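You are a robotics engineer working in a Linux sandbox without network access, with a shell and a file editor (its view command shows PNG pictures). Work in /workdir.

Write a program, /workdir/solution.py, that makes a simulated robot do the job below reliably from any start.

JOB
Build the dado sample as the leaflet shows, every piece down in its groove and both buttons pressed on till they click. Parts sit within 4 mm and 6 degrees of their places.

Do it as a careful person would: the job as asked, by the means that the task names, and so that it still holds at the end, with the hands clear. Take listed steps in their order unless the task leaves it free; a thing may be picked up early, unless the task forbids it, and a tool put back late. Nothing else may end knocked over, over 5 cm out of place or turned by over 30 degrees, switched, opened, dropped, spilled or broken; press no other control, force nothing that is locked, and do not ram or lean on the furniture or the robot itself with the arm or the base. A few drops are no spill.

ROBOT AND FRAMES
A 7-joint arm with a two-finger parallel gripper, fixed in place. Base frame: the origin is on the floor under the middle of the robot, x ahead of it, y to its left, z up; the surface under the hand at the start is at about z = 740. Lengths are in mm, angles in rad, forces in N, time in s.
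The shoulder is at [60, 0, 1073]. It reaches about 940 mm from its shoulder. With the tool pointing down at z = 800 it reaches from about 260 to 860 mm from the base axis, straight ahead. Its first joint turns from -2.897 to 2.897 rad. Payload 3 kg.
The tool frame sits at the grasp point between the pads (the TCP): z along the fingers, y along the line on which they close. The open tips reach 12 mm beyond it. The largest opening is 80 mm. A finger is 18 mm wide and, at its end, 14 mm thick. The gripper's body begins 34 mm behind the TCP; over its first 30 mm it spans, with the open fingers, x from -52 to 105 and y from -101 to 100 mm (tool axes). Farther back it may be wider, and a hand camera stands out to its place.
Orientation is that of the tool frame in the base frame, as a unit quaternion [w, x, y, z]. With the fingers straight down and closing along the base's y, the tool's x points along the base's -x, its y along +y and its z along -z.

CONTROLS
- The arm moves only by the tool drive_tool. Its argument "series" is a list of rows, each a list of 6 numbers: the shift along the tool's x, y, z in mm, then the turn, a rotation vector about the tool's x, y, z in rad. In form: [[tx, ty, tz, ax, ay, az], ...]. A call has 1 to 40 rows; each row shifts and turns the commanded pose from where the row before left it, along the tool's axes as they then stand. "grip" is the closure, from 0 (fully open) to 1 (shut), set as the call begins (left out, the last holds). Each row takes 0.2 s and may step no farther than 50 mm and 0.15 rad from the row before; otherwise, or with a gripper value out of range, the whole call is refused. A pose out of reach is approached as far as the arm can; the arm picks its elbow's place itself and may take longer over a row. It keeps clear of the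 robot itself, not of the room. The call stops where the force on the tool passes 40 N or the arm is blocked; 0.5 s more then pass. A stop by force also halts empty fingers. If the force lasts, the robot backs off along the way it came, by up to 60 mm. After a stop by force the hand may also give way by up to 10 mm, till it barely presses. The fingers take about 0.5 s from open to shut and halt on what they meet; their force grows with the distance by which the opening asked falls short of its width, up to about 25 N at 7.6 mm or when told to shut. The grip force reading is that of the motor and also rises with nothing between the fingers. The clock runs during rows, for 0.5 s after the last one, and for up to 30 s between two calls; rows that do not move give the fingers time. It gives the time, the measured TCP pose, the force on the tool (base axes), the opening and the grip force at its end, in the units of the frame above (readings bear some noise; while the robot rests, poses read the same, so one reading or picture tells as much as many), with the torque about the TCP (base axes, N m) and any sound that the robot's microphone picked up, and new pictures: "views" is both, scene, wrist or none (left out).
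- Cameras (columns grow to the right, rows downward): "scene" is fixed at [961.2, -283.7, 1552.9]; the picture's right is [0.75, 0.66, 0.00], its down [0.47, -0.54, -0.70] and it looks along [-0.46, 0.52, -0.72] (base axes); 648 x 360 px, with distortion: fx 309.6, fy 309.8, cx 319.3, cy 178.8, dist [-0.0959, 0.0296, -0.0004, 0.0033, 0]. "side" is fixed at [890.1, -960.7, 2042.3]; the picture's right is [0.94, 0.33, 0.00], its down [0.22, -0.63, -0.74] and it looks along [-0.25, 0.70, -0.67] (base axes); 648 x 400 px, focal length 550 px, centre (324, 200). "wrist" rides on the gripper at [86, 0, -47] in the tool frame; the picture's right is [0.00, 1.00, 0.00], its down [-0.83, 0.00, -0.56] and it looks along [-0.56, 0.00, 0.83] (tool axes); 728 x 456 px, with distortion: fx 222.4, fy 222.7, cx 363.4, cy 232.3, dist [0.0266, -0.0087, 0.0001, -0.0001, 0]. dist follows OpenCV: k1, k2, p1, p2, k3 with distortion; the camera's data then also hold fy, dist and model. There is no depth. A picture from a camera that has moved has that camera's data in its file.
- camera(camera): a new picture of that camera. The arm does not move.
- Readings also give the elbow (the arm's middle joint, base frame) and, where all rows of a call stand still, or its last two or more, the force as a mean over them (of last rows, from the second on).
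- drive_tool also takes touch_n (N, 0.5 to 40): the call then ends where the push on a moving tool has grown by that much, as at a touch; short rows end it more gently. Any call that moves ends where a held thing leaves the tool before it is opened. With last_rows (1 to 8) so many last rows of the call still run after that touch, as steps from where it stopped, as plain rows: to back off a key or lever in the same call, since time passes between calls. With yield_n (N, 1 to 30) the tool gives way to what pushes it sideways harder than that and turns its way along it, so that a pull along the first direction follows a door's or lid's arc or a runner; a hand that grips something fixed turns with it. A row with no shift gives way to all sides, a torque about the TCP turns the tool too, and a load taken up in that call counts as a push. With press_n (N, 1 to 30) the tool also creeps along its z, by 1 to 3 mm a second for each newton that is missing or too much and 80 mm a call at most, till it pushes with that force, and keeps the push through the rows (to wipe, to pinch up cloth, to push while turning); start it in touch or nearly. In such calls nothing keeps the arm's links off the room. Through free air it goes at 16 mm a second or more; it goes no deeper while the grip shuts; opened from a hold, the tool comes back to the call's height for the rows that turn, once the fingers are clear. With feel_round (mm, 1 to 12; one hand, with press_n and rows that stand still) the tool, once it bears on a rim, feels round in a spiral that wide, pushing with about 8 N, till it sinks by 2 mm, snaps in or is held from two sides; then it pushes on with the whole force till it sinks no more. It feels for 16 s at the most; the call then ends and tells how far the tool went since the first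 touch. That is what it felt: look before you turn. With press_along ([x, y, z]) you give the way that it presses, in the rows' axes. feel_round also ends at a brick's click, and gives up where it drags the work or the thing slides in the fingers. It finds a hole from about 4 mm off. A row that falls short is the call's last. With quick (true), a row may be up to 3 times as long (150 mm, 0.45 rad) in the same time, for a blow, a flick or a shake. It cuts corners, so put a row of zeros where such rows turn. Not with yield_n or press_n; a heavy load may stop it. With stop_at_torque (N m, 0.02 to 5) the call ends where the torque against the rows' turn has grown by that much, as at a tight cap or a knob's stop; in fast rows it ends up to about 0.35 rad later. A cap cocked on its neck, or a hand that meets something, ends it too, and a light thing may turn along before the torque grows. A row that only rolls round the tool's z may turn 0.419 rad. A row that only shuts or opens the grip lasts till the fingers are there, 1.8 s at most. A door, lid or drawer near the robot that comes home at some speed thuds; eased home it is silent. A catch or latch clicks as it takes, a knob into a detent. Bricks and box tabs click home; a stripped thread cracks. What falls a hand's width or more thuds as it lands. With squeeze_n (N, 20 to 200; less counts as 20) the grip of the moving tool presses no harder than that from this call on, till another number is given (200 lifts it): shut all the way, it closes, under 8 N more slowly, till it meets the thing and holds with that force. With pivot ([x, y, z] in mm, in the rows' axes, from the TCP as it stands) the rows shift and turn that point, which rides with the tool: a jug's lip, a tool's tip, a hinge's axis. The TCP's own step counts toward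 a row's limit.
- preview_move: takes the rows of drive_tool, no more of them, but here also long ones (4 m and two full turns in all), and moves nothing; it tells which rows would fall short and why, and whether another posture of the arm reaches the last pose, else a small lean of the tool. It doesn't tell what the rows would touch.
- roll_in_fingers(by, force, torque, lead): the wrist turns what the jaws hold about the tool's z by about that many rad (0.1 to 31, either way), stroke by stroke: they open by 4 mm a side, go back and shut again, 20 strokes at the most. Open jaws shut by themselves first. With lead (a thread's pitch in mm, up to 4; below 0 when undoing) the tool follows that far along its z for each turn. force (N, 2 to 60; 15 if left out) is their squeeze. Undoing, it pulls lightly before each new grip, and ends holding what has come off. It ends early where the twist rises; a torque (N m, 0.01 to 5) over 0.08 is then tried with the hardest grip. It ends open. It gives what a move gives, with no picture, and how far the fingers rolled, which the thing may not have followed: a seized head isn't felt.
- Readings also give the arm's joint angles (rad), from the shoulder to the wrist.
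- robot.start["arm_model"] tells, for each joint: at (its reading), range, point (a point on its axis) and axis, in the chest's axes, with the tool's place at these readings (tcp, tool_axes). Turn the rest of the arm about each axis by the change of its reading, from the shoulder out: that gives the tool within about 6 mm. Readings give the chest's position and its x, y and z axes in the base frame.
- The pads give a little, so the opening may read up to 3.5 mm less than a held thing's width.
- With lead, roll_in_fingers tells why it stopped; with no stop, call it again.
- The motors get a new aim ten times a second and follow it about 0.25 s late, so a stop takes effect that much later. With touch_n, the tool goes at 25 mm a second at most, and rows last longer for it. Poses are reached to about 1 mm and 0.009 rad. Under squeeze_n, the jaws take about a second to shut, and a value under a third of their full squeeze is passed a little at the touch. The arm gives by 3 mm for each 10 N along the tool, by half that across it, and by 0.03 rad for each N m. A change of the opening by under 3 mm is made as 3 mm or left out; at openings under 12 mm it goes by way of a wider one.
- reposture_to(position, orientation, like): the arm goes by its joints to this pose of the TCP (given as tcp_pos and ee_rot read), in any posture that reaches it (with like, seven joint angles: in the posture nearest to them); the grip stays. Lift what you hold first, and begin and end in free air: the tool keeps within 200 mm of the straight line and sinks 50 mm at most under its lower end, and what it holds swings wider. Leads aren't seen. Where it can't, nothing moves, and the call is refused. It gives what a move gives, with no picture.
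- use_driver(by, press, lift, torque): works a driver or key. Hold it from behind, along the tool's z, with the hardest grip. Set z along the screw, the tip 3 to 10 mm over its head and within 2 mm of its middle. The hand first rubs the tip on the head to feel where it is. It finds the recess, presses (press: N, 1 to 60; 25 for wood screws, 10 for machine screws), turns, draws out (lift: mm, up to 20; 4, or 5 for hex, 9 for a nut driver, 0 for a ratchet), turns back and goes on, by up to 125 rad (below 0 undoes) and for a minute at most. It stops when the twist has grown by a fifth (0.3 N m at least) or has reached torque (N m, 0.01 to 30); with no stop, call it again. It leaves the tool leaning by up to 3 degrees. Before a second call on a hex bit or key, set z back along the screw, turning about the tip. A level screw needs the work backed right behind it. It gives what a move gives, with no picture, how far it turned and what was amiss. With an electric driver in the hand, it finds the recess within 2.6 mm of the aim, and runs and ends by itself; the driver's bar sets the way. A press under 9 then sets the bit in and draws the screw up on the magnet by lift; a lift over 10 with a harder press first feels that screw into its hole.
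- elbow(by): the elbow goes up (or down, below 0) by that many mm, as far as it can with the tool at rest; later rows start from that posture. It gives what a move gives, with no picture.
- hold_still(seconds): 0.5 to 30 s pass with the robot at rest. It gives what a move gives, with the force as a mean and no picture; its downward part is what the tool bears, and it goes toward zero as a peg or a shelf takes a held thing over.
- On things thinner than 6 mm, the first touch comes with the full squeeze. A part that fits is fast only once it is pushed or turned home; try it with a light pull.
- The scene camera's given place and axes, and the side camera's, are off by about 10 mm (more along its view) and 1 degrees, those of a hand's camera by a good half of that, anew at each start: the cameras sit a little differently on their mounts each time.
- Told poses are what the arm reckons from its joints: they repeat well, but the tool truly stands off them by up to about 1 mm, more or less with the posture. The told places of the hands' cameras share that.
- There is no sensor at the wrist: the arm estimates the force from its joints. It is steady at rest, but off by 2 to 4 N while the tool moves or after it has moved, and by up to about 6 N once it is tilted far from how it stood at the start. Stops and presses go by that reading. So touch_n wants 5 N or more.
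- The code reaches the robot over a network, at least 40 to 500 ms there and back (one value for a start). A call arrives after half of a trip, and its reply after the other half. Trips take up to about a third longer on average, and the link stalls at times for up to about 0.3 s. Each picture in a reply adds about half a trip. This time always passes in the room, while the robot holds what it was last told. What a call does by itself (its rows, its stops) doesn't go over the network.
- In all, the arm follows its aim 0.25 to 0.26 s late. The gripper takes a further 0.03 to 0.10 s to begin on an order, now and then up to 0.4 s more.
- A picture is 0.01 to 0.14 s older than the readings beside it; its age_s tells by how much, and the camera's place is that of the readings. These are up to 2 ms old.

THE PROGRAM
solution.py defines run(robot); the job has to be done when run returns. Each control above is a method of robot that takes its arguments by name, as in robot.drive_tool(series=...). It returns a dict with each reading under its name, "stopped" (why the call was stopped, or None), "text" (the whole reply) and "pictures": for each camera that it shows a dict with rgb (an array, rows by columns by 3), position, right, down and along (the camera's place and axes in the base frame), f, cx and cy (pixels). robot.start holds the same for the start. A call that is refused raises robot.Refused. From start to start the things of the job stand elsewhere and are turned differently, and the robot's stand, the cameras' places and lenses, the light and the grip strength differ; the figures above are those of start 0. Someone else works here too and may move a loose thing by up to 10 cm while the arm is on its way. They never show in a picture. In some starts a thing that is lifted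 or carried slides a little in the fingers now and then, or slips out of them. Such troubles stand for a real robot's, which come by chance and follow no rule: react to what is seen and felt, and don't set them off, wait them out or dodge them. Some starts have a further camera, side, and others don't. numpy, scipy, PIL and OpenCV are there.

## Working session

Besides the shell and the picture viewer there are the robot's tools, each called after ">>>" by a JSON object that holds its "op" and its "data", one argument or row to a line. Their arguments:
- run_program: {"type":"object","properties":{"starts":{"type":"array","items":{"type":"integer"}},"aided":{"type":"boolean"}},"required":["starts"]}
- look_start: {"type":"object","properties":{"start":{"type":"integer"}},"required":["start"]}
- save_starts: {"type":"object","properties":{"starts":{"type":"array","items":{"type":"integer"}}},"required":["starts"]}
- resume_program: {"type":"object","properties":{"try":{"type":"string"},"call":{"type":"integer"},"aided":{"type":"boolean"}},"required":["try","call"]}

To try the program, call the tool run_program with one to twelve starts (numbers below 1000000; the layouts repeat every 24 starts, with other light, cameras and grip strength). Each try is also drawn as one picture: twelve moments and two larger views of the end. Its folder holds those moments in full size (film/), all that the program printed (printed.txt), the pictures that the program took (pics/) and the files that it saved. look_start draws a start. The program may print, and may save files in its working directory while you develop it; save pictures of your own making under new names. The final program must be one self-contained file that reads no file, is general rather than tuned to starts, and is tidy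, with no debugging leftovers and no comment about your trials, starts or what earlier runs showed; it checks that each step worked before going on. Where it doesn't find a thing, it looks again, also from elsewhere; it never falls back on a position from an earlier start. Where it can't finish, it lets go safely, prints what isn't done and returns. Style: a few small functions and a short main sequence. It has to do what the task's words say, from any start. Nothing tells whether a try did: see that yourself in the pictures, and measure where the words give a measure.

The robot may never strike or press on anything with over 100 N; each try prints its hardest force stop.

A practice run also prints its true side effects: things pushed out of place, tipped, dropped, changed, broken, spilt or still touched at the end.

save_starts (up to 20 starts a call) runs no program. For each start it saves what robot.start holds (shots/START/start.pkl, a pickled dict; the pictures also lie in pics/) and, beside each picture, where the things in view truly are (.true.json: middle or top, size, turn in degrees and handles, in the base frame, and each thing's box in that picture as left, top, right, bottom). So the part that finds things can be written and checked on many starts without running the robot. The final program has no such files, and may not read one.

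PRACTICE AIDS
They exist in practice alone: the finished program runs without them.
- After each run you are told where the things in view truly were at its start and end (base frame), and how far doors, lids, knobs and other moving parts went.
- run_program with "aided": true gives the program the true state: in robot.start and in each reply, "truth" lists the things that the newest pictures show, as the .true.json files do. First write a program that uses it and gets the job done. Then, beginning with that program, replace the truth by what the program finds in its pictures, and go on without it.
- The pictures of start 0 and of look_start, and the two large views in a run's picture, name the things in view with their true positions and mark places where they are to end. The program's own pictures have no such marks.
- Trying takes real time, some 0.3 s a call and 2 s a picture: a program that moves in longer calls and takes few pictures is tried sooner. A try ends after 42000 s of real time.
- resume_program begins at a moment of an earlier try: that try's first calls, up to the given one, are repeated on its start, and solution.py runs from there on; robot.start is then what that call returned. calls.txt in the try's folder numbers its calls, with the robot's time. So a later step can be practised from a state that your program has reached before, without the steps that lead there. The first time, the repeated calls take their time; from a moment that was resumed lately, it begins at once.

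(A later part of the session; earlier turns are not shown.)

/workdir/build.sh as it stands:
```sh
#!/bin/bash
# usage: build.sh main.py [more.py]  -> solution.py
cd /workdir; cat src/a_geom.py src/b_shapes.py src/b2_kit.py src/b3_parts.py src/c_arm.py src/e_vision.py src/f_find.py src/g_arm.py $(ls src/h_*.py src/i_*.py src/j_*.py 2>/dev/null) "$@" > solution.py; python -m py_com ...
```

```bash
cd /workdir; cat src/g_arm.py src/i_plan.py; cat tmain.py devlog.py t8.py
```

```text
def paced(poses, stride):
    """Some of the closely spaced poses, so that a move starts and ends gently, and a pause."""
    n = int(len(poses) / stride) + 1
    t = np.arange(1, n + 1) / n
    return [poses[int(k)] for k in np.ceil((3 - 2 * t) * t * t * len(poses) - 1e-9) - 1] + [poses[-1]]


def stepped(a, b, pitch):
    """Evenly spaced joint angles from a (left out) to b."""
    return np.linspace(a, b, int(np.ceil(np.abs(b - a).max() / pitch)) + 1)[1:]


class Arm:
    """The robot with what has been learnt of it: where its camera sits and how far its readings are off."""

    def __init__(self, robot):
        self.robot, self.reply, self.joints = robot, robot.start, Kinematics(robot.start)
        self.drift, self.mount, self.clicks = np.eye(4), np.eye(4), 0
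        self.camera = inv(self.told) @ camera_pose(robot.start["pictures"]["wrist"])

    @property
    def told(self):
        w, x, y, z = self.reply["ee_rot"]
        return frame(self.reply["tcp_pos"], Rotation.from_quat([x, y, z, w]).as_matrix())

    @property
    def pose(self):
        return self.drift @ self.told

    @property
    def opening(self):
        return self.reply["gripper_width"]

    def drive(self, aims, **options):
        """Leads the tool through these poses. False if it was stopped or fell short."""
        poses = [self.pose]
        for aim in aims:
            poses += between(poses[-1], aim, 48, 8.3)
        steps = [inv(a) @ b for a, b in zip(poses, poses[1:])]
        for k in range(0, len(steps), 40):
            rows = [[*step[:3, 3].tolist(), *rotvec(step).tolist()] for step in steps[k:k + 40]]
            self.reply = self.robot.drive_tool(series=rows, **options)
            self.clicks += any(sound in str(self.reply.get("heard")) for sound in ("snap", "click"))
            if self.reply["stopped"] or apart(self.pose, poses[k + len(rows)])[0] > 15:
                return False
        return True

    def follow(self, legs, stride=7, **options):
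        return self.drive([pose for leg in legs for pose in paced(leg, stride)], **options)

    def rise(self, by):
        return self.follow([between(self.pose, shifted(self.pose, by * Z))])

    def grip(self, opening):
        self.drive([self.pose], grip=float(np.clip(1 - opening / 80, 0, 1)))

    def settle(self, goal, points=((0, 0, 0),), within=0.25):
        """Brings points that ride with the tool to their places. The joints stick, so each try comes from a little above."""
        for k in range(12):
            misses = apply(goal, points) - apply(self.pose, points)
            miss = misses.mean(0)
            askew = k < 6 and (apart(self.pose, goal)[1] > 0.35 or np.abs(misses - miss)[:, :2].max() > 1.5 * within)
            if np.abs(miss * (1, 1, 0.4)).max() < within and not askew:
                return
            aim = goal if askew else shifted(self.pose, miss)
            if not self.drive([shifted(aim, 2.5 * Z), aim, aim], touch_n=10):
                return

    def picture(self):
        data = self.robot.camera(camera="wrist")["pictures"]["wrist"]
        picture = Picture(data, camera_pose(data) @ inv(self.camera), self.opening)
        picture.pose = picture.pose @ self.mount
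        return picture

    def looking(self, target, lean, bearing, distance):
        """The tool's pose that points the camera at a target, leaning from straight down towards a bearing."""
        view = turned(Z, bearing) @ turned(Y, -lean) @ frame(rot=np.c_[Y, X, -Z])
        return frame(target) @ view @ frame((0, 0, -distance)) @ inv(self.camera)

    def crossing(self, goal, obstacles, load):
        """Postures from over the tool to over the goal, on the lowest way that keeps arm and load well clear."""
        joints, body = self.joints, Boxes.join([hand_boxes(self.opening), load])

        def clear(q):
            return Boxes.join([body.at(joints.chain(q)[0]), joints.links(q)]).gap(obstacles) > 20
        ends, ways = [None, None], []
        for height in np.arange(min(self.pose[2, 3], goal[2, 3]), TABLE_Z + 560, 20):
            higher = [joints.posture(shifted(T, max(0, height - T[2, 3]) * Z)) for T in (self.pose, goal)]
            ends = [new if np.isfinite(joints.strain(new)) else old for old, new in zip(ends, higher)]
            if all(q is not None and clear(q) for q in ends):
                ways += [(height + 1500 * lift, np.array(ends) - lift * np.eye(7)[1], ends) for lift in (0, 0.15, 0.3, 0.5)]
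                ways.sort(key=lambda way: way[0])
            while ways and (ways[0][0] <= height or height >= TABLE_Z + 540):
                _, lifted, (first, last) = ways.pop(0)
                knots = [first, *lifted, last]
                if all(clear(q) for a, b in zip(knots, knots[1:]) for q in stepped(a, b, 0.06)):
                    return [first] + [q for a, b in zip(knots, knots[1:]) for q in stepped(a, b, 0.8)]
        return None

    def travel(self, goal, obstacles, load=NOTHING):
        """Goes up, across by the joints and straight down to the goal. False if it can't, or was stopped."""
        way = self.crossing(goal, obstacles, load)
        if way is None or not self.rise(self.joints.chain(way[0])[0][2, 3] - self.pose[2, 3]):
            return False
        for q in way[1:]:
            T = self.joints.chain(q)[0]
            x, y, z, w = Rotation.from_matrix(T[:3, :3]).as_quat().tolist()
            try:
                self.reply = self.robot.reposture_to(position=T[:3, 3].tolist(), orientation=[w, x, y, z], like=q.tolist())
            except self.robot.Refused as refusal:
                print("REFUSED", refusal, q, self.reply["joint angles"])  # DEV
                return False
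            if self.reply["stopped"]:
                return False
        return self.follow([between(self.pose, goal)])


# ---------------------------------------------------------------- how to get a part to a place

PAD_AHEAD = 3.0
LEANS = (0, 10, 20, 35, 45, 55, 70, 80)
FINGER_GAPS = (10.0, 6.0, 4.0, 2.5)
ROBOT_FOOT = Boxes.of([(-150, 200, -150, 150, 0, 1250)])
WORK_ROOM = Boxes.of([(-290, 290, -200, -55, -20, 40)])
BEHIND = Boxes.of([(-330, 330, 40, 500, -100, 100)])
Hold = namedtuple("Hold", "tool width cost")  # the tool's pose in the part's frame and the width between the pads
Effort = namedtuple("Effort", "cost blockers room", defaults=([], NOTHING))
OUT_OF_REACH = Effort(np.inf)
Move = namedtuple("Move", "like hold place last blockers room")


@functools.cache
def holds_of(kind):
    shape, found = kind.shape, []
    for axis in np.flatnonzero(shape.size < 60)[:1 if kind.round else 3]:
        spots = [(shape.middle[k],) if k == axis else values for k, values in enumerate(kind.spots)]
        for ranked, side, quarter, angle in itertools.product(itertools.product(*map(enumerate, spots)), (1, -1), range(4), LEANS):
            (ranks, spot), y, z = zip(*ranked), side * np.eye(3)[axis], np.eye(3)[axis - 1]
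            tool = frame(spot, np.c_[np.cross(y, z), y, z]) @ turned(Y, 90 * quarter + angle) @ frame(-PAD_AHEAD * Z)
            end_in_sight = abs(spot[0]) < 20 or min(spot[0] * tool[0, [0, 2]]) > -1
            if end_in_sight and PALM.at(tool).gap(shape.bulk) > 2.5:
                found.append(Hold(tool, shape.size[axis], 0.1 * sum(ranks)))
    return found


def room_for(tool, width, obstacles):
    """The widest opening that leaves the fingers as much room outside as inside, and the hand's clearance then."""
    gaps = [hand_boxes(width + 2 * gap).at(tool).gap(obstacles, 12) for gap in FINGER_GAPS]
    best = np.argmax(np.minimum(gaps, FINGER_GAPS) + 0.01 * np.array(gaps))
    return width + 2 * FINGER_GAPS[best], gaps[best]


def rests_for(bench, part, keep_clear=NOTHING):
    """Poses in which the part can be put down for a while, on flat ground and away from tall things, each with a cost."""
    shape, pitch, rests = part.kind.shape, 8, []
    plan = lattice((-540, 540, -270, 0), pitch)
    grid = apply(bench.kit, plan)
    spots, level = grid.reshape(-1, 3), bench.kit[2, 3] + 1
    spots[:, 2] = ground(Boxes.join([bench.boxes(part), keep_clear]), spots)
    cost = np.maximum(130 - pitch * ndimage.distance_transform_edt(grid[..., 2] < level + 50), 0).ravel() / 60
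    cost += np.maximum(np.abs(np.linalg.norm(spots[:, :2], axis=1) - 540) - 100, 0) / 100
    cost += np.linalg.norm(plan + 130 * Y, axis=2).ravel() / 600 + np.where(spots[:, 2] < level, 0, np.inf)
    for face, yaw in itertools.product(part.kind.faces, range(0, 360, 30)):
        R, lift = turned(Z, yaw)[:3, :3] @ face, np.abs(face[2]) @ shape.size / 2
        footprint = (np.abs(lattice((-200, 201, -200, 201), pitch) @ R) < shape.size / 2 + 12).all(2).astype(np.uint8)
        flat = cv2.morphologyEx(grid[..., 2], cv2.MORPH_GRADIENT, footprint, borderValue=0).ravel() < 1
        free = np.flatnonzero(flat & np.isfinite(cost) & (not part.kind.round or abs(face[2, 2]) > 0.9))
        for k in free[fittest(spots[free] / 4, -cost[free], 4, 1)]:
            rests.append((frame(spots[k] + lift * Z, bench.kit[:3, :3] @ R) @ frame(-shape.middle), cost[k]))
    if part.kind.round and not any(other.kind is BEADBOARD for other in bench.loose()):
        for x, y, yaw, side in itertools.product((-RACK_X, RACK_X), RACK_YS[:2], (90, 270), (90, 270)):
            cradled = frame((x, y, 26.8)) @ turned(Z, yaw) @ turned(X, side)  # on its side over an empty slot, so it can't roll
            rests.append((bench.kit @ cradled @ frame(-shape.middle), 0))
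    return rests


def cheapest_way(cost, first, last):
    """The cheapest chain (place, hold), (next place, same hold), ... of up to four moves from a first place to a last."""
    reach, trail, best, way = np.where(first, 0, np.inf).astype(cost.dtype), [], np.inf, []
    while len(trail) < 4 and reach.min() + 3 < best:
        trail.append((reach, (reach[:, None] + cost).min(0)))
        reach = (trail[-1][1] + cost).min(1) + 3
        place = np.where(last, reach, np.inf).argmin()
        if last[place] and reach[place] < best:
            best, way = reach[place], []
            for before, held in trail[::-1]:
                hold = (held + cost[place]).argmin()
                way = [((before + cost[:, hold]).argmin(), hold), (place, hold)] + way
                place = way[0][0]
    return way


class Planner:
    """Finds how to bring a part to one of some goals, by way of rests and with loose parts moved aside if need be."""

    def __init__(self, joints, bench, part, movable):
        self.joints, self.bench, self.part, self.holds = joints, bench, part, holds_of(part.kind)
        self.movable = {other: other.boxes.grown(2.5 * (other.kind.shape.size[2] > 55)) for other in movable}
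        self.fixed = Boxes.join([bench.boxes(part, *movable), ROBOT_FOOT])

    def leanings(self, place):
        """For each hold, how far the hand leans and the part's weight twists it; infinite where it is under the table."""
        tools = place @ np.array([hold.tool for hold in self.holds])
        lowest = (tools[:, 2, :3] @ hand_boxes(30).corners().T).min(1) + tools[:, 2, 3]
        lean, tilt = np.arccos(np.clip(-tools[:, 2, 2], -1, 1)), np.abs(tools[:, 2, 1])
        lever = np.linalg.norm((tools[:, :3, 3] - apply(place, self.part.kind.shape.middle))[:, :2], axis=1)
        return np.where(((lowest > TABLE_Z) | (tilt > 0.1)) & (lean < 1.6) & (tilt < 0.65),
                        lean + 2 * tilt + lever / 40 + [hold.cost for hold in self.holds], np.inf)

    def effort(self, place, hold):
        """How awkward this hold is there (infinite: can't be done), the loose parts in its way, and the room it takes."""
        tool = place @ hold.tool
        hand = hand_boxes(hold.width + 2 * FINGER_GAPS[-1]).at(tool)
        if hand.gap(self.fixed, 2) < 1.2:
            return Effort(np.inf)
        low = self.joints.posture(tool)
        strain = np.inf if low is None else max(map(self.joints.strain, (low, self.joints.posture(shifted(tool, 120 * Z)))))
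        if strain > 2 or self.joints.links(low).gap(self.fixed) < 10:
            return OUT_OF_REACH
        room = Boxes.join([hand.grown(0.5), self.joints.links(low).grown(8)])
        blockers = [other for other, boxes in self.movable.items() if room.gap(boxes, 1) < 0]
        staying = Boxes.join([self.fixed, *(boxes for other, boxes in self.movable.items() if other not in blockers)])
        tight = max(0, 3 / (room_for(tool, hold.width, staying)[1] + 0.5) - 0.5)
        return Effort(tight + max(0, strain - 0.25) + 6 * len(blockers), blockers, room)

    def first_move(self, goals, rests):
        """The first move of the best way, if there is one, given (pose, cost) of the goals and of the rests."""
        alike, known = self.part.kind.alike, {}
        places, prices = zip(*[(self.part.pose @ like, 0) for like in alike], *goals, *rests)
        cost = np.array([self.leanings(place) + price + 0.2 for place, price in zip(places, prices)], np.float32)
        index, turns = np.arange(len(places)) - len(alike), np.array([hold.tool[:3, :3] for hold in self.holds])
        while len(known) < 6000:
            way = cheapest_way(cost, index < 0, (index >= 0) & (index < len(goals)))
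            for place, hold in sorted(set(way) - set(known)):
                effort = known[place, hold] = self.effort(places[place], self.holds[hold])
                cost[place, hold] += effort.cost - 0.2
                if effort is OUT_OF_REACH:
                    cost[place, (turns == turns[hold]).all((1, 2))] += 3
                if effort.cost > 0.2:
                    break
            else:
                efforts = [known[stop] for stop in way]
                return way and Move(alike[way[0][0]], self.holds[way[0][1]], places[way[1][0]], len(way) == 2,
                                    sum((e.blockers for e in efforts), []), Boxes.join(e.room for e in efforts))

    def rest_for(self, hold, rests):
        """The best of the rests that can be reached with this hold, if any."""
        self.holds = [hold]
        rests = sorted(((self.leanings(place)[0] + price, place) for place, price in rests), key=lambda rest: rest[0])
        return next((place for cost, place in rests if cost < np.inf and self.effort(place, hold).cost < np.inf), None)


class Spy:
    def __init__(self, robot):
        self.robot, self.start, self.Refused, self.n = robot, robot.start, robot.Refused, 0

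    def __getattr__(self, name):
        def call(**k):
            self.n += 1
            r = getattr(self.robot, name)(**k)
            if name != 'camera':
                rows = np.array(k.get('series', [[0] * 6]))
                CALLS.append('%d %.1f %s %d %s %s q %s at %s F %s w %.1f %s' % (
                    self.n, r['t'], name[:5], len(rows), np.round(rows.sum(0)[:3], 1), {a: b for a, b in k.items() if a in ('touch_n', 'grip', 'press_n')},
                    ' '.join('%.2f' % a for a in r['joint angles']), r['tcp_pos'], r['ft_force'], r['gripper_width'], (r['stopped'] or '')[:70]))
                if r['stopped'] and 'touch_n' not in k and len(STOPS) < 4:
                    STOPS.append(self.n)
                    self.robot.camera(camera='scene')
                    self.n += 1
                r.pop('stops so far', 0)
                if {a for a in r if 'in row' not in a} - KEYS:
                    CALLS.append('   keys %s' % {a: r[a] for a in set(r) - KEYS if a not in ('pictures', 'text') and KEYS})
                    KEYS.update(set(r) - {'sound', 'sounds', 'heard'})
            return r
        return call


CALLS, STOPS, KEYS = [], [], set()


def run(robot):
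    builder = begin(Spy(robot)) if 'begin' in globals() else Builder(Spy(robot))
    try:
        if 'begin' not in globals():
            builder.take_stock()
            for part in builder.bench.parts:
                builder.fetch(part)
        for n, step in list(enumerate(STEPS))[sum(p.seated for p in builder.bench.parts):]:
            if not builder.fit(*step):
                print('RESULT failed at', n, step[0].name)
                break
        else:
            print('RESULT done')
    finally:
        SAVE()
        open('calls.log', 'w').write('\n'.join(CALLS))


import pickle, time
np.set_printoptions(suppress=True, precision=1, linewidth=250)
import builtins, io
RECORD, T0, TEXT = [], time.time(), io.StringIO()


def print(*a, **k):
    builtins.print(*a, file=TEXT)
    if 'file' not in k:
        builtins.print(*a)


def delta(A, B):
    e = inv(A) @ B
    return '[%.1f %.1f %.1f|%.0f %.0f %.0f]' % (*e[:3, 3], *rotvec(e) * 1000)


def where(b, kind, T):
    T = inv(b.bench.kit) @ T
    return '@(%.0f,%.0f,%.0f) tilt %.0f yaw %.0f' % (*apply(T, kind.shape.middle), np.degrees(np.arccos(np.clip(T[2, 2], -1, 1))), bearing_of(T[:3, 0]))


def plan_words(b, part, m):
    a, c, o = part.pose @ m.like @ m.hold.tool, m.place @ m.hold.tool, b.bench.boxes(part)
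    la, lc = (np.degrees(np.arccos(np.clip(-T[2, 2], -1, 1))) * np.sign(T[2, 0] + 1e-3) for T in (a, c))
    return 'lean %.0f/%.0f gap %.1f/%.1f at %s w%.0f' % (la, lc, room_for(a, m.hold.width, o)[1], room_for(c, m.hold.width, o)[1], m.hold.tool[:3, 3].round(), m.hold.width) + (
        '' if m.last else ' VIA') + ' ' + where(b, part.kind, m.place) + (' BLOCKED by ' + ','.join(p.kind.name[:4] for p in m.blockers) if m.blockers else '')


def snapshot(b):
    return dict(kit=b.bench.kit, base=b.bench.base, board=b.bench.board_colour, parts=[(p.kind.name, p.pose, p.seated) for p in b.bench.parts], mount=b.arm.mount,
                drift=b.arm.drift, grasp=b.grasp, held=b.bench.parts.index(b.held) if b.held else None, q=b.arm.reply['joint angles'], t=b.arm.reply["t"], n=getattr(b.arm.robot, "n", 0))


def LOG(b, tag, picture, part, *words):
    for p in [] if picture is None else picture if isinstance(picture, list) else [picture]:
        d = {k: v for k, v in p.__dict__.items() if k not in ('smooth', 'blockers', 'rgb')}
        d['blockers'] = (p.blockers.c, p.blockers.R, p.blockers.h)
        d['png'] = cv2.imencode('.png', p.rgb)[1].tobytes()
        RECORD.append(dict(tag=tag, picture=d, part=b.bench.parts.index(part) if part else None, **snapshot(b)))
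    print('%4.0f %4.0f' % (time.time() - T0, b.arm.reply['t']), '#%d' % (len(RECORD) - 1) if picture is not None else '  ', tag, part.kind.name[:5] if part else '', *words, file=TEXT)


def SAVE():
    pickle.dump(RECORD, open('rec.pkl', 'wb'))
    open('log.txt', 'w').write(TEXT.getvalue())
from lib import *
from t7 import setup
KINDS={k.name:k for k in (LEAFLET,CHAIR_RAIL,SKIRTING,TOP_RAIL,SHOE,POST,PLINTH,BUTTON,BEADBOARD)}
def world(s):
    P,K,b=setup(s);b.parts=[]
    for n,T in pickle.load(open(f'cache/parts{s}.pkl','rb')):
        if n=='plinth block' and T[2,2]<-.9: T=T@PLINTH.flips[1]
        if n=='button' and abs(T[2,2])>.7 or n=='button' and s in (13,17):
            mid=apply(T,BUTTON.shape.middle);T=frame(mid,X*np.pi*(T[2,2]<.5))@frame(-BUTTON.shape.middle);T=shifted(T,Z*(ground(b.boxes(),mid[None])[0]+8.65-mid[2]))
        elif n=='button': continue
        b.parts.append(Part(KINDS[n],T))
    return P,K,b
LOG=lambda *a:None
import lib;lib.LOG=LOG;lib.plan_words=lambda *a:''
class Dry(Builder):
    def __init__(s,b,J): s.bench,s.out,s.held=b,[],None;s.arm=type('A',(),dict(joints=J))
    def locate(s,p): p.checked+=1
    def hover(s,p,m): return True
    def recover(s): pass
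    def rake(s,p):
        at=apply(inv(s.bench.kit),p.middle)
        if p.kind is CHAIR_RAIL and at[1]>-305:
            s.out.append('RAKE');p.pose=s.bench.kit@frame((at[0],-308,-3),Z*np.pi*(p.pose[:3,0]@s.bench.kit[:3,0]<0))@frame(-p.kind.shape.middle);return
        s.out.append('NONE %s %s'%(p.kind.name,at.round()));raise Trouble('')
    def pick(s,p,m): s.p,s.m=p,m
    def insert(s,place,mouths): s.put_down(place,True)
    def put_down(s,place,last=False):
        p,m,b=s.p,s.m,s.bench
        a=p.pose@m.like@m.hold.tool;c=m.place@m.hold.tool;o=b.boxes(p)
        la,lc=(np.degrees(np.arccos(np.clip(-T[2,2],-1,1)))*np.sign(T[2,0]+1e-3) for T in (a,c));ga,gc=(room_for(T,m.hold.width,o)[1] for T in (a,c))
        if abs(la)>20 or abs(lc)>20 or not last or min(ga,gc)<2 and p.kind not in (SHOE,SKIRTING): s.out.append('%s %.0f/%.0f'%(p.kind.name[:3],la,lc)+(' g%.1f'%min(ga,gc) if min(ga,gc)<2 else '')+('' if last else '@%d,%d'%tuple(apply(inv(b.kit),apply(m.place,p.kind.shape.middle))[:2])))
        p.pose=place
def dry(s):
    P,K,b=world(s);D=Dry(b,Kinematics(survey(s)[0]));t0=time.time()
    for p in b.parts: D.fetch(p)
    for kind,g,mouths in STEPS:
        goal=K@frame(g)
        c=[p for p in b.loose() if p.kind is kind]
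        if not c: continue
        p=min(c,key=lambda p:np.linalg.norm(p.middle-goal[:3,3]))
        try: D.bring(p,[(goal@l,0) for l in kind.alike],mouths)
        except Trouble as e: D.out.append(str(e))
        p.pose,p.seated=goal,True
    print('==',s,'|'.join(D.out),round(time.time()-t0),flush=True)
if __name__=='__main__':
  for s in map(int,sys.argv[1:]): dry(s)
```

```bash
cd /workdir; cat src/h_bench.py; cat src/f_find.py
```

```text
# ---------------------------------------------------------------- what is on the table

LIKELY, SURE = 1.5, 2.2


def lattice(span, pitch):
    """A level grid of points over (x0, x1, y0, y1)."""
    x, y = np.meshgrid(np.arange(span[0], span[1], pitch), np.arange(span[2], span[3], pitch))
    return np.stack([x, y, 0.0 * x], -1)


class Part:
    """A part with its pose, the pictures that show it there, and how often it has been found there from close by."""

    def __init__(self, kind, pose=None):
        self.kind, self.pose, self.seated, self.pictures, self.checked = kind, pose, False, [], 0

    @property
    def body(self):
        return self.kind.shape, self.pose

    @property
    def middle(self):
        return apply(self.pose, self.kind.shape.middle)

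    @property
    def boxes(self):
        return self.kind.shape.bulk.at(self.pose).grown(6 * (self.kind is LEAFLET))


class Bench:
    """The kit, the leaflet and the parts, as far as they have been found."""

    def __init__(self, kit, pictures):
        self.kit, self.base, self.parts = kit, kit, []
        board = apply(kit, lattice(BOARD_SPAN, 20).reshape(-1, 3))
        colours = np.concatenate([sample(p.smooth, px[seen]) for p in pictures for px, seen in [p.project(board)]])
        self.board_colour = np.median(colours[colours.sum(1) > np.median(colours.sum(1))], 0)

    def loose(self, *but):
        return [p for p in self.parts if p.pose is not None and p.kind is not LEAFLET and not p.seated and p not in but]

    def solids(self, *but):
        """Colours and boxes of all that is known."""
        fixed = [("blue", Boxes.of([TABLE_SPAN])), ("board", BOARD.solid), ("wood", FITTINGS.bulk.take(FITTINGS.bulk.c[:, 2] > 0))]
        return [(colour, boxes.at(self.kit)) for colour, boxes in fixed] + [("wood", BASE.solid.at(self.base))] + [
            (p.kind.colour, p.boxes) for p in self.parts if p not in but and p.pose is not None]

    def boxes(self, *but):
        return Boxes.join(boxes for _, boxes in self.solids(*but))

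    def register(self, picture, near_base):
        """The correction to a picture's place that the kit's edges in it call for. The base lies loose and is followed."""
        seated = [part for part in self.parts if part.seated]
        view = picture, [(FITTINGS, self.kit)], [(BASE, self.base), *(part.body for part in seated)], self.boxes()
        merit, common, own = register(*view, 1e-3, (4, 3, 2, 1.5))
        if near_base:
            wide = register(*view, 1.5, (8, 6, 4, 3, 2, 1.5, 1.5))
            merit, common, own = wide if wide[0] > max(0.15, merit - 0.02) else (merit, common, own)
        self.merit = merit  # DEV
        self.base = own @ self.base
        for part in seated:
            part.pose = own @ part.pose
        return inv(common)

    def spots(self, kind):
        """Points over which such a thing may be: the leaflet stands behind the board, and no part under it."""
        spots = lattice((*TABLE_SPAN[:2], 130, 400) if kind is LEAFLET else (*TABLE_SPAN[:3], 280), 6)
        spots = apply(self.kit, spots.reshape(-1, 3))
        for part in self.parts:
            if part.kind is LEAFLET and kind is not LEAFLET and part.pose is not None:
                x, y, _ = apply(inv(part.pose @ frame(rot=LEAFLET.faces[0].T)), spots).T
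                spots = spots[(np.abs(x) > 225) | (y < 0)]
        return spots


def ground(boxes, points):
    """The height of what lies under each point."""
    start, way = boxes.local(points * (1, 1, 0) + 2000 * Z), 1e-9 - boxes.R[:, 2]
    enter, leave = (-start / way - boxes.h / np.abs(way)).max(2), (-start / way + boxes.h / np.abs(way)).min(2)
    return np.where(enter < leave, 2000 - enter, TABLE_Z).max(1)


def ramp(value, zero, one):
    return np.clip((value - zero) / (one - zero), 0, 1)


def colour_classes(picture, board_colour):
    """How much each pixel looks like each colour, judged against the board's so that the light drops out."""
    r, g, b = np.moveaxis(np.log((picture.smooth + 8) / (board_colour + 8)).astype(np.float32), 2, 0)
    cool, light = b - r, (r + g + b) / 3
    green = g - r - cool / 3
    blue = ramp(cool - np.maximum(light, 0), 0.38, 0.48) * ramp(green, 0.2, 0.14)
    pale = ramp(np.abs(green), 0.09, 0.05) * (1 - blue) * ramp(light, -1.4, -1.0)
    return {"blue": blue, "paper": pale, "cream": pale, "white": pale * ramp(cool, 0.1, 0.25) * ramp(light, -0.6, -0.3),
            "green": np.maximum(ramp(green, 0.04, 0.1) * ramp(light, 0.1, -0.2) * (1 - blue),
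                                ramp(green, -0.03, 0.04) * ramp(light, -0.8, -1.1)),
            "red": ramp(green, -0.05, -0.1) * ramp(light, -0.2, -0.5)}


def edge_field(picture, mask):
    """Edge strength with the doubled angle of the edge's normal within a mask, spread over a few pixels."""
    dx, dy = (cv2.Sobel(picture.smooth, cv2.CV_32F, *order) / 8 for order in ((1, 0), (0, 1)))
    field = np.dstack([(dx * dx - dy * dy).sum(2), (2 * dx * dy).sum(2)])
    faint = (0.05 * picture.smooth.mean(2) + 3) ** 2
    return cv2.GaussianBlur(field * (mask / (np.linalg.norm(field, axis=2) + faint))[..., None], (0, 0), 1.5)


def straight_edges(picture, mask):
    """The eye and the rays through both ends of each straight edge that lies mostly within the mask."""
    lines = cv2.createLineSegmentDetector().detect(cv2.cvtColor(picture.rgb, cv2.COLOR_RGB2GRAY))[0]
    ends = np.zeros((1, 2, 2)) if lines is None else lines.reshape(-1, 2, 2).astype(float)
    along = np.einsum("kj,nji->nki", np.linspace((0.9, 0.1), (0.1, 0.9), 7), ends)
    rows = np.concatenate([np.tile(picture.pose[:3, 3], (len(ends), 1, 1)), picture.rays(ends)], 1)
    return rows[sample(mask.astype(np.float32), along).mean(1) > 0.6]


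class Clues:
    """What some pictures say for and against a part standing somewhere, beside all that is known."""

    def __init__(self, bench, part, pictures, *ignored):
        self.shape, self.pictures, self.views, self.lines = part.kind.shape, pictures, [], []
        solids, colour = bench.solids(part, *ignored), part.kind.colour
        for picture in pictures:
            depth, number = picture.render(Boxes.join([boxes for _, boxes in solids] + [picture.blockers]))
            names = np.array([name for name, boxes in solids for _ in boxes.c] + ["?"] * (len(picture.blockers.c) + 1))
            classes, printed = colour_classes(picture, bench.board_colour), (names == "paper")[number // 3]
            alike = np.isin(names, ("?", colour, "wood") + ("board",) * (colour == "cream"))[number // 3]
            merit = np.where(alike, 0.2 + 0.5 * classes["white"] * (colour == "cream"), 1)
            plain = (ndimage.maximum_filter(number, 4) == ndimage.minimum_filter(number, 4)) & ~printed
            merit = (classes[colour] * (1 + merit) - 1).astype(np.float32)
            self.views.append((picture, depth * ~printed, merit, edge_field(picture, plain)))
            self.lines.append(straight_edges(picture, plain & (number >= 0) & ndimage.maximum_filter(classes[colour] > 0.5, 5)))
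        self.rng = np.random.default_rng(len(pictures))
        inside = self.rng.uniform(self.shape.low, self.shape.high, (2000, 3))
        self.inside = inside[self.shape.bulk.depth(inside) < -0.5][:32]
        odds = self.shape.crease * (np.abs(self.shape.ways) @ self.shape.size) ** -0.4
        self.rim = self.rng.choice(len(odds), 90, p=odds / odds.sum())

    @staticmethod
    def _in_sight(picture, depth, points):
        px, seen = picture.project(points)
        column, row = np.moveaxis(px.astype(int) * seen[..., None], -1, 0)
        to_eye = picture.pose[:3, 3].astype(points.dtype) - points
        return px, seen & (np.einsum("...i,...i", to_eye, to_eye) < (depth[row, column] + 3) ** 2), to_eye

    def colour(self, points):
        """From -1 (the wrong colour in all pictures, or in none of them) to 1 for each point."""
        total, count = 0, 0
        for picture, depth, merit, _ in self.views:
            px, seen, _ = self._in_sight(picture, depth, points)
            total, count = total + seen * sample(merit, px), count + seen
        return np.where(count > 0, total / (0.8 * count + 0.2 * len(self.views)), -1)

    def edges(self, R, middles, rim):
        """How well these edge points lie on edges that nothing known accounts for."""
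        shape, total, count = self.shape, 0, 0
        offsets, ways, *faces = ((v[rim] @ R.transpose(0, 2, 1)).astype(np.float32) for v in (
            shape.points - shape.middle, shape.ways, shape.face_a, shape.face_b))
        points = offsets + middles[:, None].astype(np.float32)
        for picture, depth, _, field in self.views:
            px, seen, to_eye = self._in_sight(picture, depth, points)
            seen &= np.maximum(*(np.einsum("...i,...i", face, to_eye) for face in faces)) > 0
            (u, v), (c, s) = (np.moveaxis(a, 2, 0) for a in (picture.project(points + ways)[0] - px, sample(field, px)))
            total += (seen * (c * (v * v - u * u) - 2 * s * u * v) / (u * u + v * v + 1e-6)).mean(1)
            count += seen.mean(1)
        return total / (0.8 * count + 0.12 * len(self.views))

    def score(self, R, middles, share=1.0):
        """How well the part would fit with these turns and middles, judged by a share of its points."""
        inside = (self.inside[:int(32 * share)] - self.shape.middle) @ R.transpose(0, 2, 1) + middles[:, None]
        return self.colour(inside.astype(np.float32)).mean(1) + 3 * self.edges(R, middles, self.rim[:int(90 * share)])


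def yawed(angles, R):
    return Rotation.from_rotvec(np.outer(angles, Z)).as_matrix() @ R


def guesses_by_colour(bench, part, clues, spots, count):
    """Random resting poses (turns and middles) over those spots where the part's colour is seen."""
    faces, under = np.array(part.kind.faces), ground(bench.boxes(part), spots)
    middles = np.concatenate([np.c_[spots[:, :2], under + height] for height in np.abs(faces[:, 2]) @ part.kind.shape.size / 2])
    odds = np.exp(5 * clues.colour(middles))
    drawn = clues.rng.choice(len(middles), count, p=odds / odds.sum())
    return yawed(clues.rng.uniform(0, 2 * np.pi, count), faces[drawn // len(spots)]), middles[drawn]


def guesses_by_lines(bench, part, clues, spots, count):
    """Random resting poses over the spots that put one of the part's edges on a straight edge in a picture."""
    shape, rng, lines = part.kind.shape, clues.rng, np.concatenate(clues.lines)
    if not len(lines):
        return np.zeros((0, 3, 3)), np.zeros((0, 3))
    odds = np.linalg.norm(lines[:, 1] - lines[:, 2], axis=1) ** 1.5
    eye, first, last = lines[rng.choice(len(lines), count, p=odds / odds.sum())].transpose(1, 0, 2)
    R, k = rng.choice(part.kind.faces, count), rng.choice(np.flatnonzero(shape.crease), count)
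    way, normal = np.einsum("nij,nj->ni", R, shape.ways[k]), np.cross(first, last)
    yaw = np.arctan2(normal[:, 0], -normal[:, 1]) - np.arctan2(way[:, 1], way[:, 0]) + np.pi * rng.integers(2, size=count)
    R = yawed(np.where(np.abs(way[:, 2]) < 0.9, yaw, rng.uniform(0, 2 * np.pi, count)), R)
    offset = np.einsum("nij,nj->ni", R, shape.points[k] - shape.middle)
    z = bench.kit[2, 3] - BOARD_THICK * rng.integers(2, size=count) + np.abs(R[:, 2]) @ shape.size / 2
    ray = first + (last - first) * rng.uniform(0, 1, (count, 1))
    middles = eye + ray * ((z + offset[:, 2] - eye[:, 2]) / ray[:, 2])[:, None] - offset
    over = cKDTree(spots[:, :2]).query(middles[:, :2], distance_upper_bound=10)[0] < 10
    return R[over], middles[over]


def candidates(bench, part, clues, spots):
    """The likeliest poses of a part that rests over one of the spots, bred from random ones."""
    shape, rng = part.kind.shape, clues.rng
    R, middles = map(np.concatenate, zip(guesses_by_colour(bench, part, clues, spots, 12000),
                                         guesses_by_lines(bench, part, clues, spots, 24000)))
    unlikely = (part.kind is LEAFLET) * (R[:, :, 0] @ bench.kit[:3, 0] < 0.85)
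    best = np.argsort(9 * unlikely - clues.score(R, middles, 0.2))[:2000]
    R, middles = R[best], middles[best]
    score, size = clues.score(R, middles), shape.size / 2
    for keep, step in ((150, 4), (80, 3), (60, 3), (40, 2), (30, 1.5), (20, 1)):
        parents = np.repeat(fittest(middles, score, keep), 8)
        turn = rng.normal(0, step / np.sqrt((size ** 2).sum() - size ** 2), (len(parents), 3))
        shift = R[parents] @ rng.normal(0, step * (0.5 + size / 50), (len(parents), 3))[..., None]
        young = R[parents] @ Rotation.from_rotvec(turn).as_matrix(), middles[parents] + shift[..., 0] * (1, 1, 0.6)
        R, middles = np.concatenate([R, young[0]]), np.concatenate([middles, young[1]])
        score = np.r_[score, clues.score(*young)]
    return [frame(middles[k], R[k]) @ frame(-shape.middle) for k in fittest(middles, score, 4, 1)]


def fittest(middles, score, count, crowd=8):
    """The best, but no more than a crowd of them close together."""
    chosen = []
    for k in np.argsort(-score):
        if (np.abs(middles[chosen] - middles[k]).max(1) < 25).sum() < crowd:
            chosen.append(k)
        if len(chosen) == count:
            break
    return chosen


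def levelled(shape, faces, pose, boxes):
    """The nearest pose in which the shape rests flat on the boxes, or None if that is far off."""
    up = max((face[2] for face in faces), key=lambda up: up @ pose[2, :3])
    lean, middle = np.cross(pose[:3, :3] @ up, Z), apply(pose, shape.middle)
    lean *= np.arcsin(np.linalg.norm(lean)) / (np.linalg.norm(lean) + 1e-9)
    flat = frame(middle, lean) @ frame(rot=pose[:3, :3]) @ frame(-shape.middle)
    drop = apply(flat, shape.corners)[:, 2].min() - ground(boxes, middle[None])[0]
    return shifted(flat, -drop * Z) if np.linalg.norm(lean) * shape.size.min() < 9 and abs(drop) < 7 else None


def shown(shape, pose, pictures, hiders):
    """How well the shape's edges show in the pictures: about 0.2 by chance and 0.6 where it is."""
    weights = support([(shape, pose)], pictures, hiders)
    return weights.sum() / (len(weights) + 30)


def fitted(bench, part, pose, pictures, reaches):
    """How well the part shows once laid on the pictures' edges, and its pose then: flat, if that does about as well."""
    shape, hiders = part.kind.shape, bench.boxes(part)

    def laid(pose, spread):
        pose = align([(shape, pose)], pictures, hiders, frame(apply(pose, shape.middle)), spread, reaches) @ pose
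        return shown(shape, pose, pictures, hiders), pose
    merit, free = laid(pose, (5, 5, 5, 0.1, 0.1, 0.1))
    uneven = np.ptp(ground(hiders, apply(free, shape.corners))) > 1
    flats = [levelled(shape, part.kind.faces, T, hiders) for T in (pose, free)]
    fits = [laid(flat, (5, 5, 0.2, 2e-4, 2e-4, 0.1)) for flat in flats if flat is not None]
    return max([((0.9 if uneven else 0.75) * merit, free), *fits], key=lambda fit: fit[0])


def ways_round(bench, part, pose, pictures):
    """The best of the fits of the part turned each way in which it fills about the same room; upright, if in doubt."""
    fits = [fitted(bench, part, pose @ flip, pictures, (5, 3, 2, 1.5)) for flip in part.kind.flips]
    return max(fits, key=lambda fit: fit[0] * (1.1 if fit[1][2, 2] > 0.9 else 1))


def judged(bench, part, pose, clues):
    """How sure it is that the part is near this pose (about 1 for a chance likeness, 3 for the part), and its best pose."""
    shape = part.kind.shape
    slides = np.outer(np.linspace(-0.4, 0.4, 81), shape.size * (shape.size == shape.size.max()))
    pose = fitted(bench, part, pose, clues.pictures, (8, 6, 4, 3, 2))[1]
    scores = clues.score(np.tile(pose[:3, :3], (len(slides), 1, 1)), apply(pose, shape.middle + slides))
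    merit, pose = ways_round(bench, part, pose @ frame(slides[scores.argmax()]), clues.pictures)
    overlap = min(0, 2 + shape.bulk.at(pose).gap(bench.boxes(part)))
    return clues.score(pose[None, :3, :3], apply(pose, shape.middle[None]))[0] + 2 * merit + 0.2 * overlap, pose


def search(bench, part, pictures, spots, rounds):
    """How sure the part's likeliest pose is, and that pose: where it is thought to be, or else over one of the spots."""
    clues = Clues(bench, part, pictures)
    found = [] if part.pose is None else [judged(bench, part, part.pose, clues)]
    for _ in range(rounds):
        if any(sure > SURE for sure, _ in found) or not len(spots):
            break
        for pose in candidates(bench, part, clues, spots):
            found.append(judged(bench, part, pose, clues))
            spots = spots[np.abs(spots - apply(pose, part.kind.shape.middle))[:, :2].max(1) > 25]
    return max(found, key=lambda one: one[0])


def in_hand(bench, part, picture):
    """How well a held part shows, its pose, and whether it has slid or swung between the pads away from part.pose."""
    shape, tool, hiders, fits = part.kind.shape, picture.tool, bench.boxes(part), []
    clues = Clues(bench, part, [picture], *(p for p in bench.parts if p.kind is LEAFLET))
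    size = clues.rng.choice((0.2, 1, 1), (9000, 1))
    pitch = Rotation.from_rotvec(clues.rng.normal(0, 0.13 * size) * tool[:3, 1]).as_matrix()
    shift = (clues.rng.normal(0, 5, (9000, 3)) * (1, 0, 1) * clues.rng.permutation(size)) @ tool[:3, :3].T
    R, middles = pitch @ part.pose[:3, :3], pitch @ (part.middle - tool[:3, 3]) + tool[:3, 3] + shift
    best = np.argsort(-clues.score(R, middles, 0.5))[:400]
    best = best[fittest(middles[best] * 10, clues.score(R[best], middles[best]), 8, 2)]
    for pose in [part.pose] + [frame(middles[k], R[k]) @ frame(-shape.middle) for k in best]:
        loosely = 1 if pose is part.pose else 3
        spread = (0.7 * loosely, 0.2, loosely, 0.002, 0.006 * loosely, 0.002)
        pose = align([(shape, pose)], [picture], hiders, tool, spread, (8, 6, 4, 4, 3, 3, 2, 1.5)) @ pose
        slide, merit = inv(tool) @ pose @ inv(part.pose) @ tool, shown(shape, pose, [picture], hiders)
        doubt = min(0.15, 0.01 * (slide[0, 3] ** 2 + (slide[2, 3] / 1.5) ** 2 + (slide[0, 2] / 0.012) ** 2))
        fits.append((merit - doubt + 0.1 * clues.score(pose[None, :3, :3], apply(pose, shape.middle[None]))[0], merit, pose, doubt > 0.1))
    return max(fits, key=lambda fit: fit[0])[1:]


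def spot_board(pictures):
    """The board's rough pose: a warm oblong with blue table all round it, its long side towards the robot."""
    cell = 10.0
    xs = np.arange(-1100, 1400, cell)
    ground = np.stack([*np.meshgrid(xs, xs), np.full((len(xs),) * 2, TABLE_Z + BOARD_THICK)], -1)
    warmth, count = 0.0, 0.5
    for picture in pictures:
        px, seen = picture.project(ground)
        rgb = sample(picture.smooth, px)
        warmth = warmth + seen * np.tanh(12 * (rgb[..., 0] - rgb[..., 2]) / (rgb.sum(-1) + 60))
        count = count + seen
    warmth = (warmth / count).astype(np.float32)
    board = Boxes.of([BOARD_SPAN])
    dx, dy = np.meshgrid(*[np.arange(-52, 53) * cell] * 2)
    best = (-np.inf, None)
    for yaw in np.radians(np.arange(0, 180, 1.5)):
        out = np.maximum(np.abs(dx * np.cos(yaw) + dy * np.sin(yaw)) - board.h[0, 0],
                         np.abs(dy * np.cos(yaw) - dx * np.sin(yaw)) - board.h[0, 1])
        inside, rim, ring = out < 0, (out < 0) & (out > -40), (out > 0) & (out < 40)
        pattern = 0.5 * inside / inside.sum() + 0.5 * rim / rim.sum() - ring / ring.sum()
        score = cv2.filter2D(warmth, -1, pattern.astype(np.float32), borderType=cv2.BORDER_CONSTANT)
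        if score.max() > best[0]:
            best = (score.max(), frame(ground.reshape(-1, 3)[score.argmax()], yaw * Z))
    score, middle = best
    if middle[:2, 1] @ middle[:2, 3] < 0:
        middle = middle @ turned(Z, 180)
    return middle @ frame((0, -board.c[0, 1], 0)), score
```

```bash
cd /workdir; ./build.sh devlog.py tmain.py; tail -3 solution.py; cat src/e_vision.py
```

```text
    finally:
        SAVE()
        open('calls.log', 'w').write('\n'.join(CALLS))


# ---------------------------------------------------------------- seeing

def camera_pose(data):
    return frame(data["position"], Rotation.from_matrix(np.c_[data["right"], data["down"], data["along"]]).as_matrix())


def sample(image, px):
    """The image's values at these pixels."""
    flat = px.reshape(-1, 2).astype(np.float32)
    padded = np.resize(flat, (len(flat) // 1024 * 1024 + 1024, 2)).reshape(-1, 1024, 2)
    values = cv2.remap(image, padded, None, cv2.INTER_LINEAR, borderMode=cv2.BORDER_REPLICATE)
    return values.reshape(-1, *image.shape[2:])[:len(flat)].reshape(px.shape[:-1] + image.shape[2:])


class Picture:
    """A picture from the hand, the poses of its camera and of the tool, and the boxes of the hand that block its view."""

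    def __init__(self, data, tool, opening):
        self.pose, self.tool = camera_pose(data), tool
        self.blockers = Boxes.join([finger_boxes(opening).grown(1.5), PALM.take([0])]).at(tool)
        self.focal = np.array([data["f"], data.get("fy", data["f"])])
        self.centre = np.array([data["cx"], data["cy"]], float)
        self.dist = np.array(data.get("dist", np.zeros(5)), float)
        self.rgb = np.ascontiguousarray(data["rgb"])
        self.size = np.array(self.rgb.shape[1::-1])
        self.smooth = cv2.GaussianBlur(self.rgb.astype(np.float32), (0, 0), 0.6)

    def move(self, motion):
        self.pose, self.tool, self.blockers = motion @ self.pose, motion @ self.tool, self.blockers.at(motion)

    def project(self, points):
        """Pixels of points in the base frame, and which of them lie in the picture."""
        to_camera = inv(self.pose).astype(points.dtype)
        x, y, z = to_camera[:3, :3] @ points.reshape(-1, 3).T + to_camera[:3, 3:]
        x, y = x / np.maximum(z, 1), y / np.maximum(z, 1)
        r2 = np.minimum(x * x + y * y, 4)
        k1, k2, p1, p2, k3 = self.dist.tolist()
        stretch = 1 + r2 * (k1 + r2 * (k2 + r2 * k3)) + 2 * (p1 * y + p2 * x)
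        (fx, fy), (cx, cy), (width, height) = self.focal.tolist(), self.centre.tolist(), self.size.tolist()
        u, v = (x * stretch + p2 * r2) * fx + cx, (y * stretch + p1 * r2) * fy + cy
        seen = (z > 1) & (r2 < 2.9) & (u > 4) & (v > 4) & (u < width - 5) & (v < height - 5)
        return np.stack([u, v], 1).reshape(*points.shape[:-1], 2), seen.reshape(points.shape[:-1])

    def rays(self, px):
        """The directions, in the base frame, in which these pixels look."""
        flat = cv2.undistortPoints(((px - self.centre) / self.focal).reshape(-1, 1, 2), np.eye(3), self.dist)
        return unit(np.c_[flat[:, 0], np.ones(len(flat))]).reshape(*px.shape[:-1], 3) @ self.pose[:3, :3].T

    def render(self, boxes):
        """For each pixel the distance to the nearest of the boxes, and the number of the face hit: three to a box."""
        rays = self.rays(np.stack(np.meshgrid(*(np.arange(0.5, n, 2) for n in self.size)), -1))
        depth, number = np.full(rays.shape[:2], 1e4), np.full(rays.shape[:2], -1)
        corners, starts = boxes.corners().reshape(-1, 8, 3), boxes.local(self.pose[None, :3, 3])[0]
        ahead = ((corners - self.pose[:3, 3]) @ self.pose[:3, 2]).min(1) > 5
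        for k, px in enumerate(self.project(corners)[0] / 2):
            (x0, y0), (x1, y1) = np.clip([px.min(0) - 4, px.max(0) + 5], 0, 1e4).astype(int)
            window = np.s_[y0:y1, x0:x1] if ahead[k] else np.s_[:, :]
            way = np.moveaxis(rays[window] @ boxes.R[k], 2, 0) + 1e-9
            middle, half = -starts[k][:, None, None] / way, boxes.h[k][:, None, None] / np.abs(way)
            enter = (middle - half).max(0)
            hit = (enter < (middle + half).min(0)) & (enter > 0) & (enter < depth[window])
            depth[window][hit], number[window][hit] = enter[hit], 3 * k + (middle - half).argmax(0)[hit]
        return (image.repeat(2, 0).repeat(2, 1)[:self.size[1], :self.size[0]] for image in (depth, number))

    def edge_near(self, px, normal, reach):
        """The distance along the normal to the likeliest edge, and that edge's strength (0: none)."""
        steps = np.arange(-reach - 1, reach + 1.01, 0.5)
        side = normal[:, ::-1] * (1, -1)
        line = px[:, None] + steps[:, None] * normal[:, None]
        colour = sum(sample(self.smooth, line + k * side[:, None]) for k in (-1, 0, 1)) / 3
        slope = np.linalg.norm(colour[:, 2:] - colour[:, :-2], axis=2)
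        before, peak, after = slope[:, :-2], slope[:, 1:-1], slope[:, 2:]
        strength = peak / (0.05 * colour.mean((1, 2))[:, None] + 3) * ((peak >= before) & (peak > after))
        k = (np.minimum(strength, 3) ** 0.7 * np.exp(-(steps[2:-2] / reach) ** 2)).argmax(1)
        before, peak, after, strength = (a[np.arange(len(k)), k] for a in (before, peak, after, strength))
        shift = 0.25 * (after - before) / np.maximum(2 * peak - before - after, 1e-6)
        return steps[2:-2][k] + np.clip(shift, -0.25, 0.25), strength


class Edges:
    """The edge points of some bodies (shape, pose) that a picture can show, in the base frame."""

    def __init__(self, picture, bodies, hiders=NOTHING, of_hand=False):
        self.picture, eye, rows = picture, picture.pose[:3, 3], []
        for shape, pose in bodies:
            index = np.flatnonzero(picture.project(apply(pose, shape.points))[1])
            index = shape.facing(apply(inv(pose), eye), index)
            rows.append(np.c_[apply(pose, shape.points[index]), shape.ways[index] @ pose[:3, :3].T])
        rows = np.concatenate(rows)
        hiders = Boxes.join([hiders, NOTHING if of_hand else picture.blockers, *(shape.solid.at(pose) for shape, pose in bodies)])
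        rows = rows[~hiders.hides(eye, rows[:, :3])]
        self.points, self.ways = rows[:, :3], rows[:, 3:]

    def measure(self, motion, reach):
        """With the bodies moved: offsets (px) to the picture's edges, their weights, the points and px per mm."""
        points = apply(motion, self.points)
        px = self.picture.project(points)[0]
        slopes = np.stack([self.picture.project(points + 0.1 * e)[0] - px for e in np.eye(3)], 2) / 0.1
        tangent = np.einsum("nij,nj->ni", slopes, self.ways @ motion[:3, :3].T)
        normal = unit(tangent[:, ::-1] * (1, -1) + 1e-9)
        offset, strength = self.picture.edge_near(px, normal, reach)
        weight = np.clip(strength - 0.6, 0, 1.5) / 1.5 / (1 + (offset / (0.3 * reach)) ** 2) ** 2
        return offset, weight, points, np.einsum("ni,nij->nj", normal, slopes)


def rates(pivot, points, push):
    """How the offsets change with a shift along and a turn about the pivot's axes."""
    push = push @ pivot[:3, :3]
    return np.c_[push, np.cross(apply(inv(pivot), points), push)]


def nudge(step):
    return frame(step[:3], step[3:])


def improve(total, spread, J, offset, weight):
    """A least-squares step for unknowns that have moved by total so far and are known to within spread."""
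    stiff = 1 / np.asarray(spread, float) ** 2
    return np.linalg.solve(J.T @ (J * weight[:, None]) + np.diag(stiff), J.T @ (weight * offset) - stiff * total)


def align(bodies, pictures, hiders, pivot, spread, reaches, start=(0,) * 6):
    """The motion that lays the bodies' edges on those in the pictures; spread is what it may be, about the pivot."""
    edges = [Edges(picture, bodies, hiders) for picture in pictures]
    total = np.array(start, float)
    motion = pivot @ nudge(total) @ inv(pivot)
    for reach in reaches:
        offset, weight, points, push = map(np.concatenate, zip(*(e.measure(motion, reach) for e in edges)))
        total += improve(total, spread, rates(motion @ pivot, points, push), offset, weight)
        motion = pivot @ nudge(total) @ inv(pivot)
    return motion


def calibrate(pictures, kit):
    """From pictures with open fingers: the correction of the camera's seat, the kit's pose, and how well it then shows."""
    told, total = [picture.pose for picture in pictures], np.zeros(12)
    spread = (10, 10, 10, 0.02, 0.02, 0.02, 30, 30, 0.5, 0.001, 0.001, 0.05)
    for shapes, reaches, tip_reaches in (([BOARD], (30, 30, 24, 20, 16, 12, 10, 8, 6, 4), ()), ([FITTINGS, BASE], (4, 3, 3, 2), ()),
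                                         ([FITTINGS, BASE], (4, 4, 3, 3, 2, 2, 1.5, 1.5), (16, 12, 8, 6, 4, 3, 2, 2))):
        pose = kit @ nudge(total[6:])
        edges = [Edges(picture, [(shape, pose) for shape in shapes]) for picture in pictures]
        tips = [Edges(picture, [(OPEN_TIPS, picture.tool)], of_hand=True) for picture in pictures]
        for reach, tip_reach in itertools.zip_longest(reaches, tip_reaches):
            now, rows = kit @ nudge(total[6:]), []
            for e in edges:
                offset, weight, points, push = e.measure(now @ inv(pose), reach)
                rows.append((np.c_[-rates(e.picture.pose, points, push), rates(now, points, push)], offset, weight))
            shown = np.concatenate([row[2] for row in rows]).mean()
            for e in tips if tip_reach else ():
                offset, weight, points, push = e.measure(np.eye(4), tip_reach)
                rows.append((np.c_[-rates(e.picture.pose, points, push), np.zeros((len(points), 6))], offset, 4 * weight))
            total += improve(total, spread, *map(np.concatenate, zip(*rows)))
            for picture, T in zip(pictures, told):
                picture.pose = T @ nudge(total[:6])
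    for picture, T in zip(pictures, told):
        picture.pose = T
    return nudge(total[:6]), kit @ nudge(total[6:]), shown


def register(picture, fixed, loose, hiders, slack, reaches):
    """How well all shows, the motion that lays all bodies on the picture's edges, and that of the loose ones on top of it."""
    groups, total = [Edges(picture, bodies, hiders) for bodies in (fixed, loose)], np.zeros(12)
    spread, pivots = [0.5] * 3 + [0.0015] * 3 + [slack, slack, 1e-3, 1e-5, 1e-5, slack / 200], (picture.tool, loose[0][1])
    common = own = np.eye(4)
    for reach in reaches:
        rows = []
        for edges, motion, is_loose in zip(groups, (common, common @ own), (0, 1)):
            offset, weight, points, push = edges.measure(motion, reach)
            rows.append((np.c_[rates(pivots[0], points, push), is_loose * rates(pivots[1], points, push)], offset, weight))
        total += improve(total, spread, *map(np.concatenate, zip(*rows)))
        common, own = (pivot @ nudge(part) @ inv(pivot) for pivot, part in zip(pivots, total.reshape(2, 6)))
    return weight.sum() / (len(weight) + 100), common, own


def support(bodies, pictures, hiders=NOTHING, reach=2.5):
    """For each edge point of the bodies that a picture can show, how well it does show (0 to 1)."""
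    return np.concatenate([Edges(p, bodies, hiders).measure(np.eye(4), reach)[1] for p in pictures])
```

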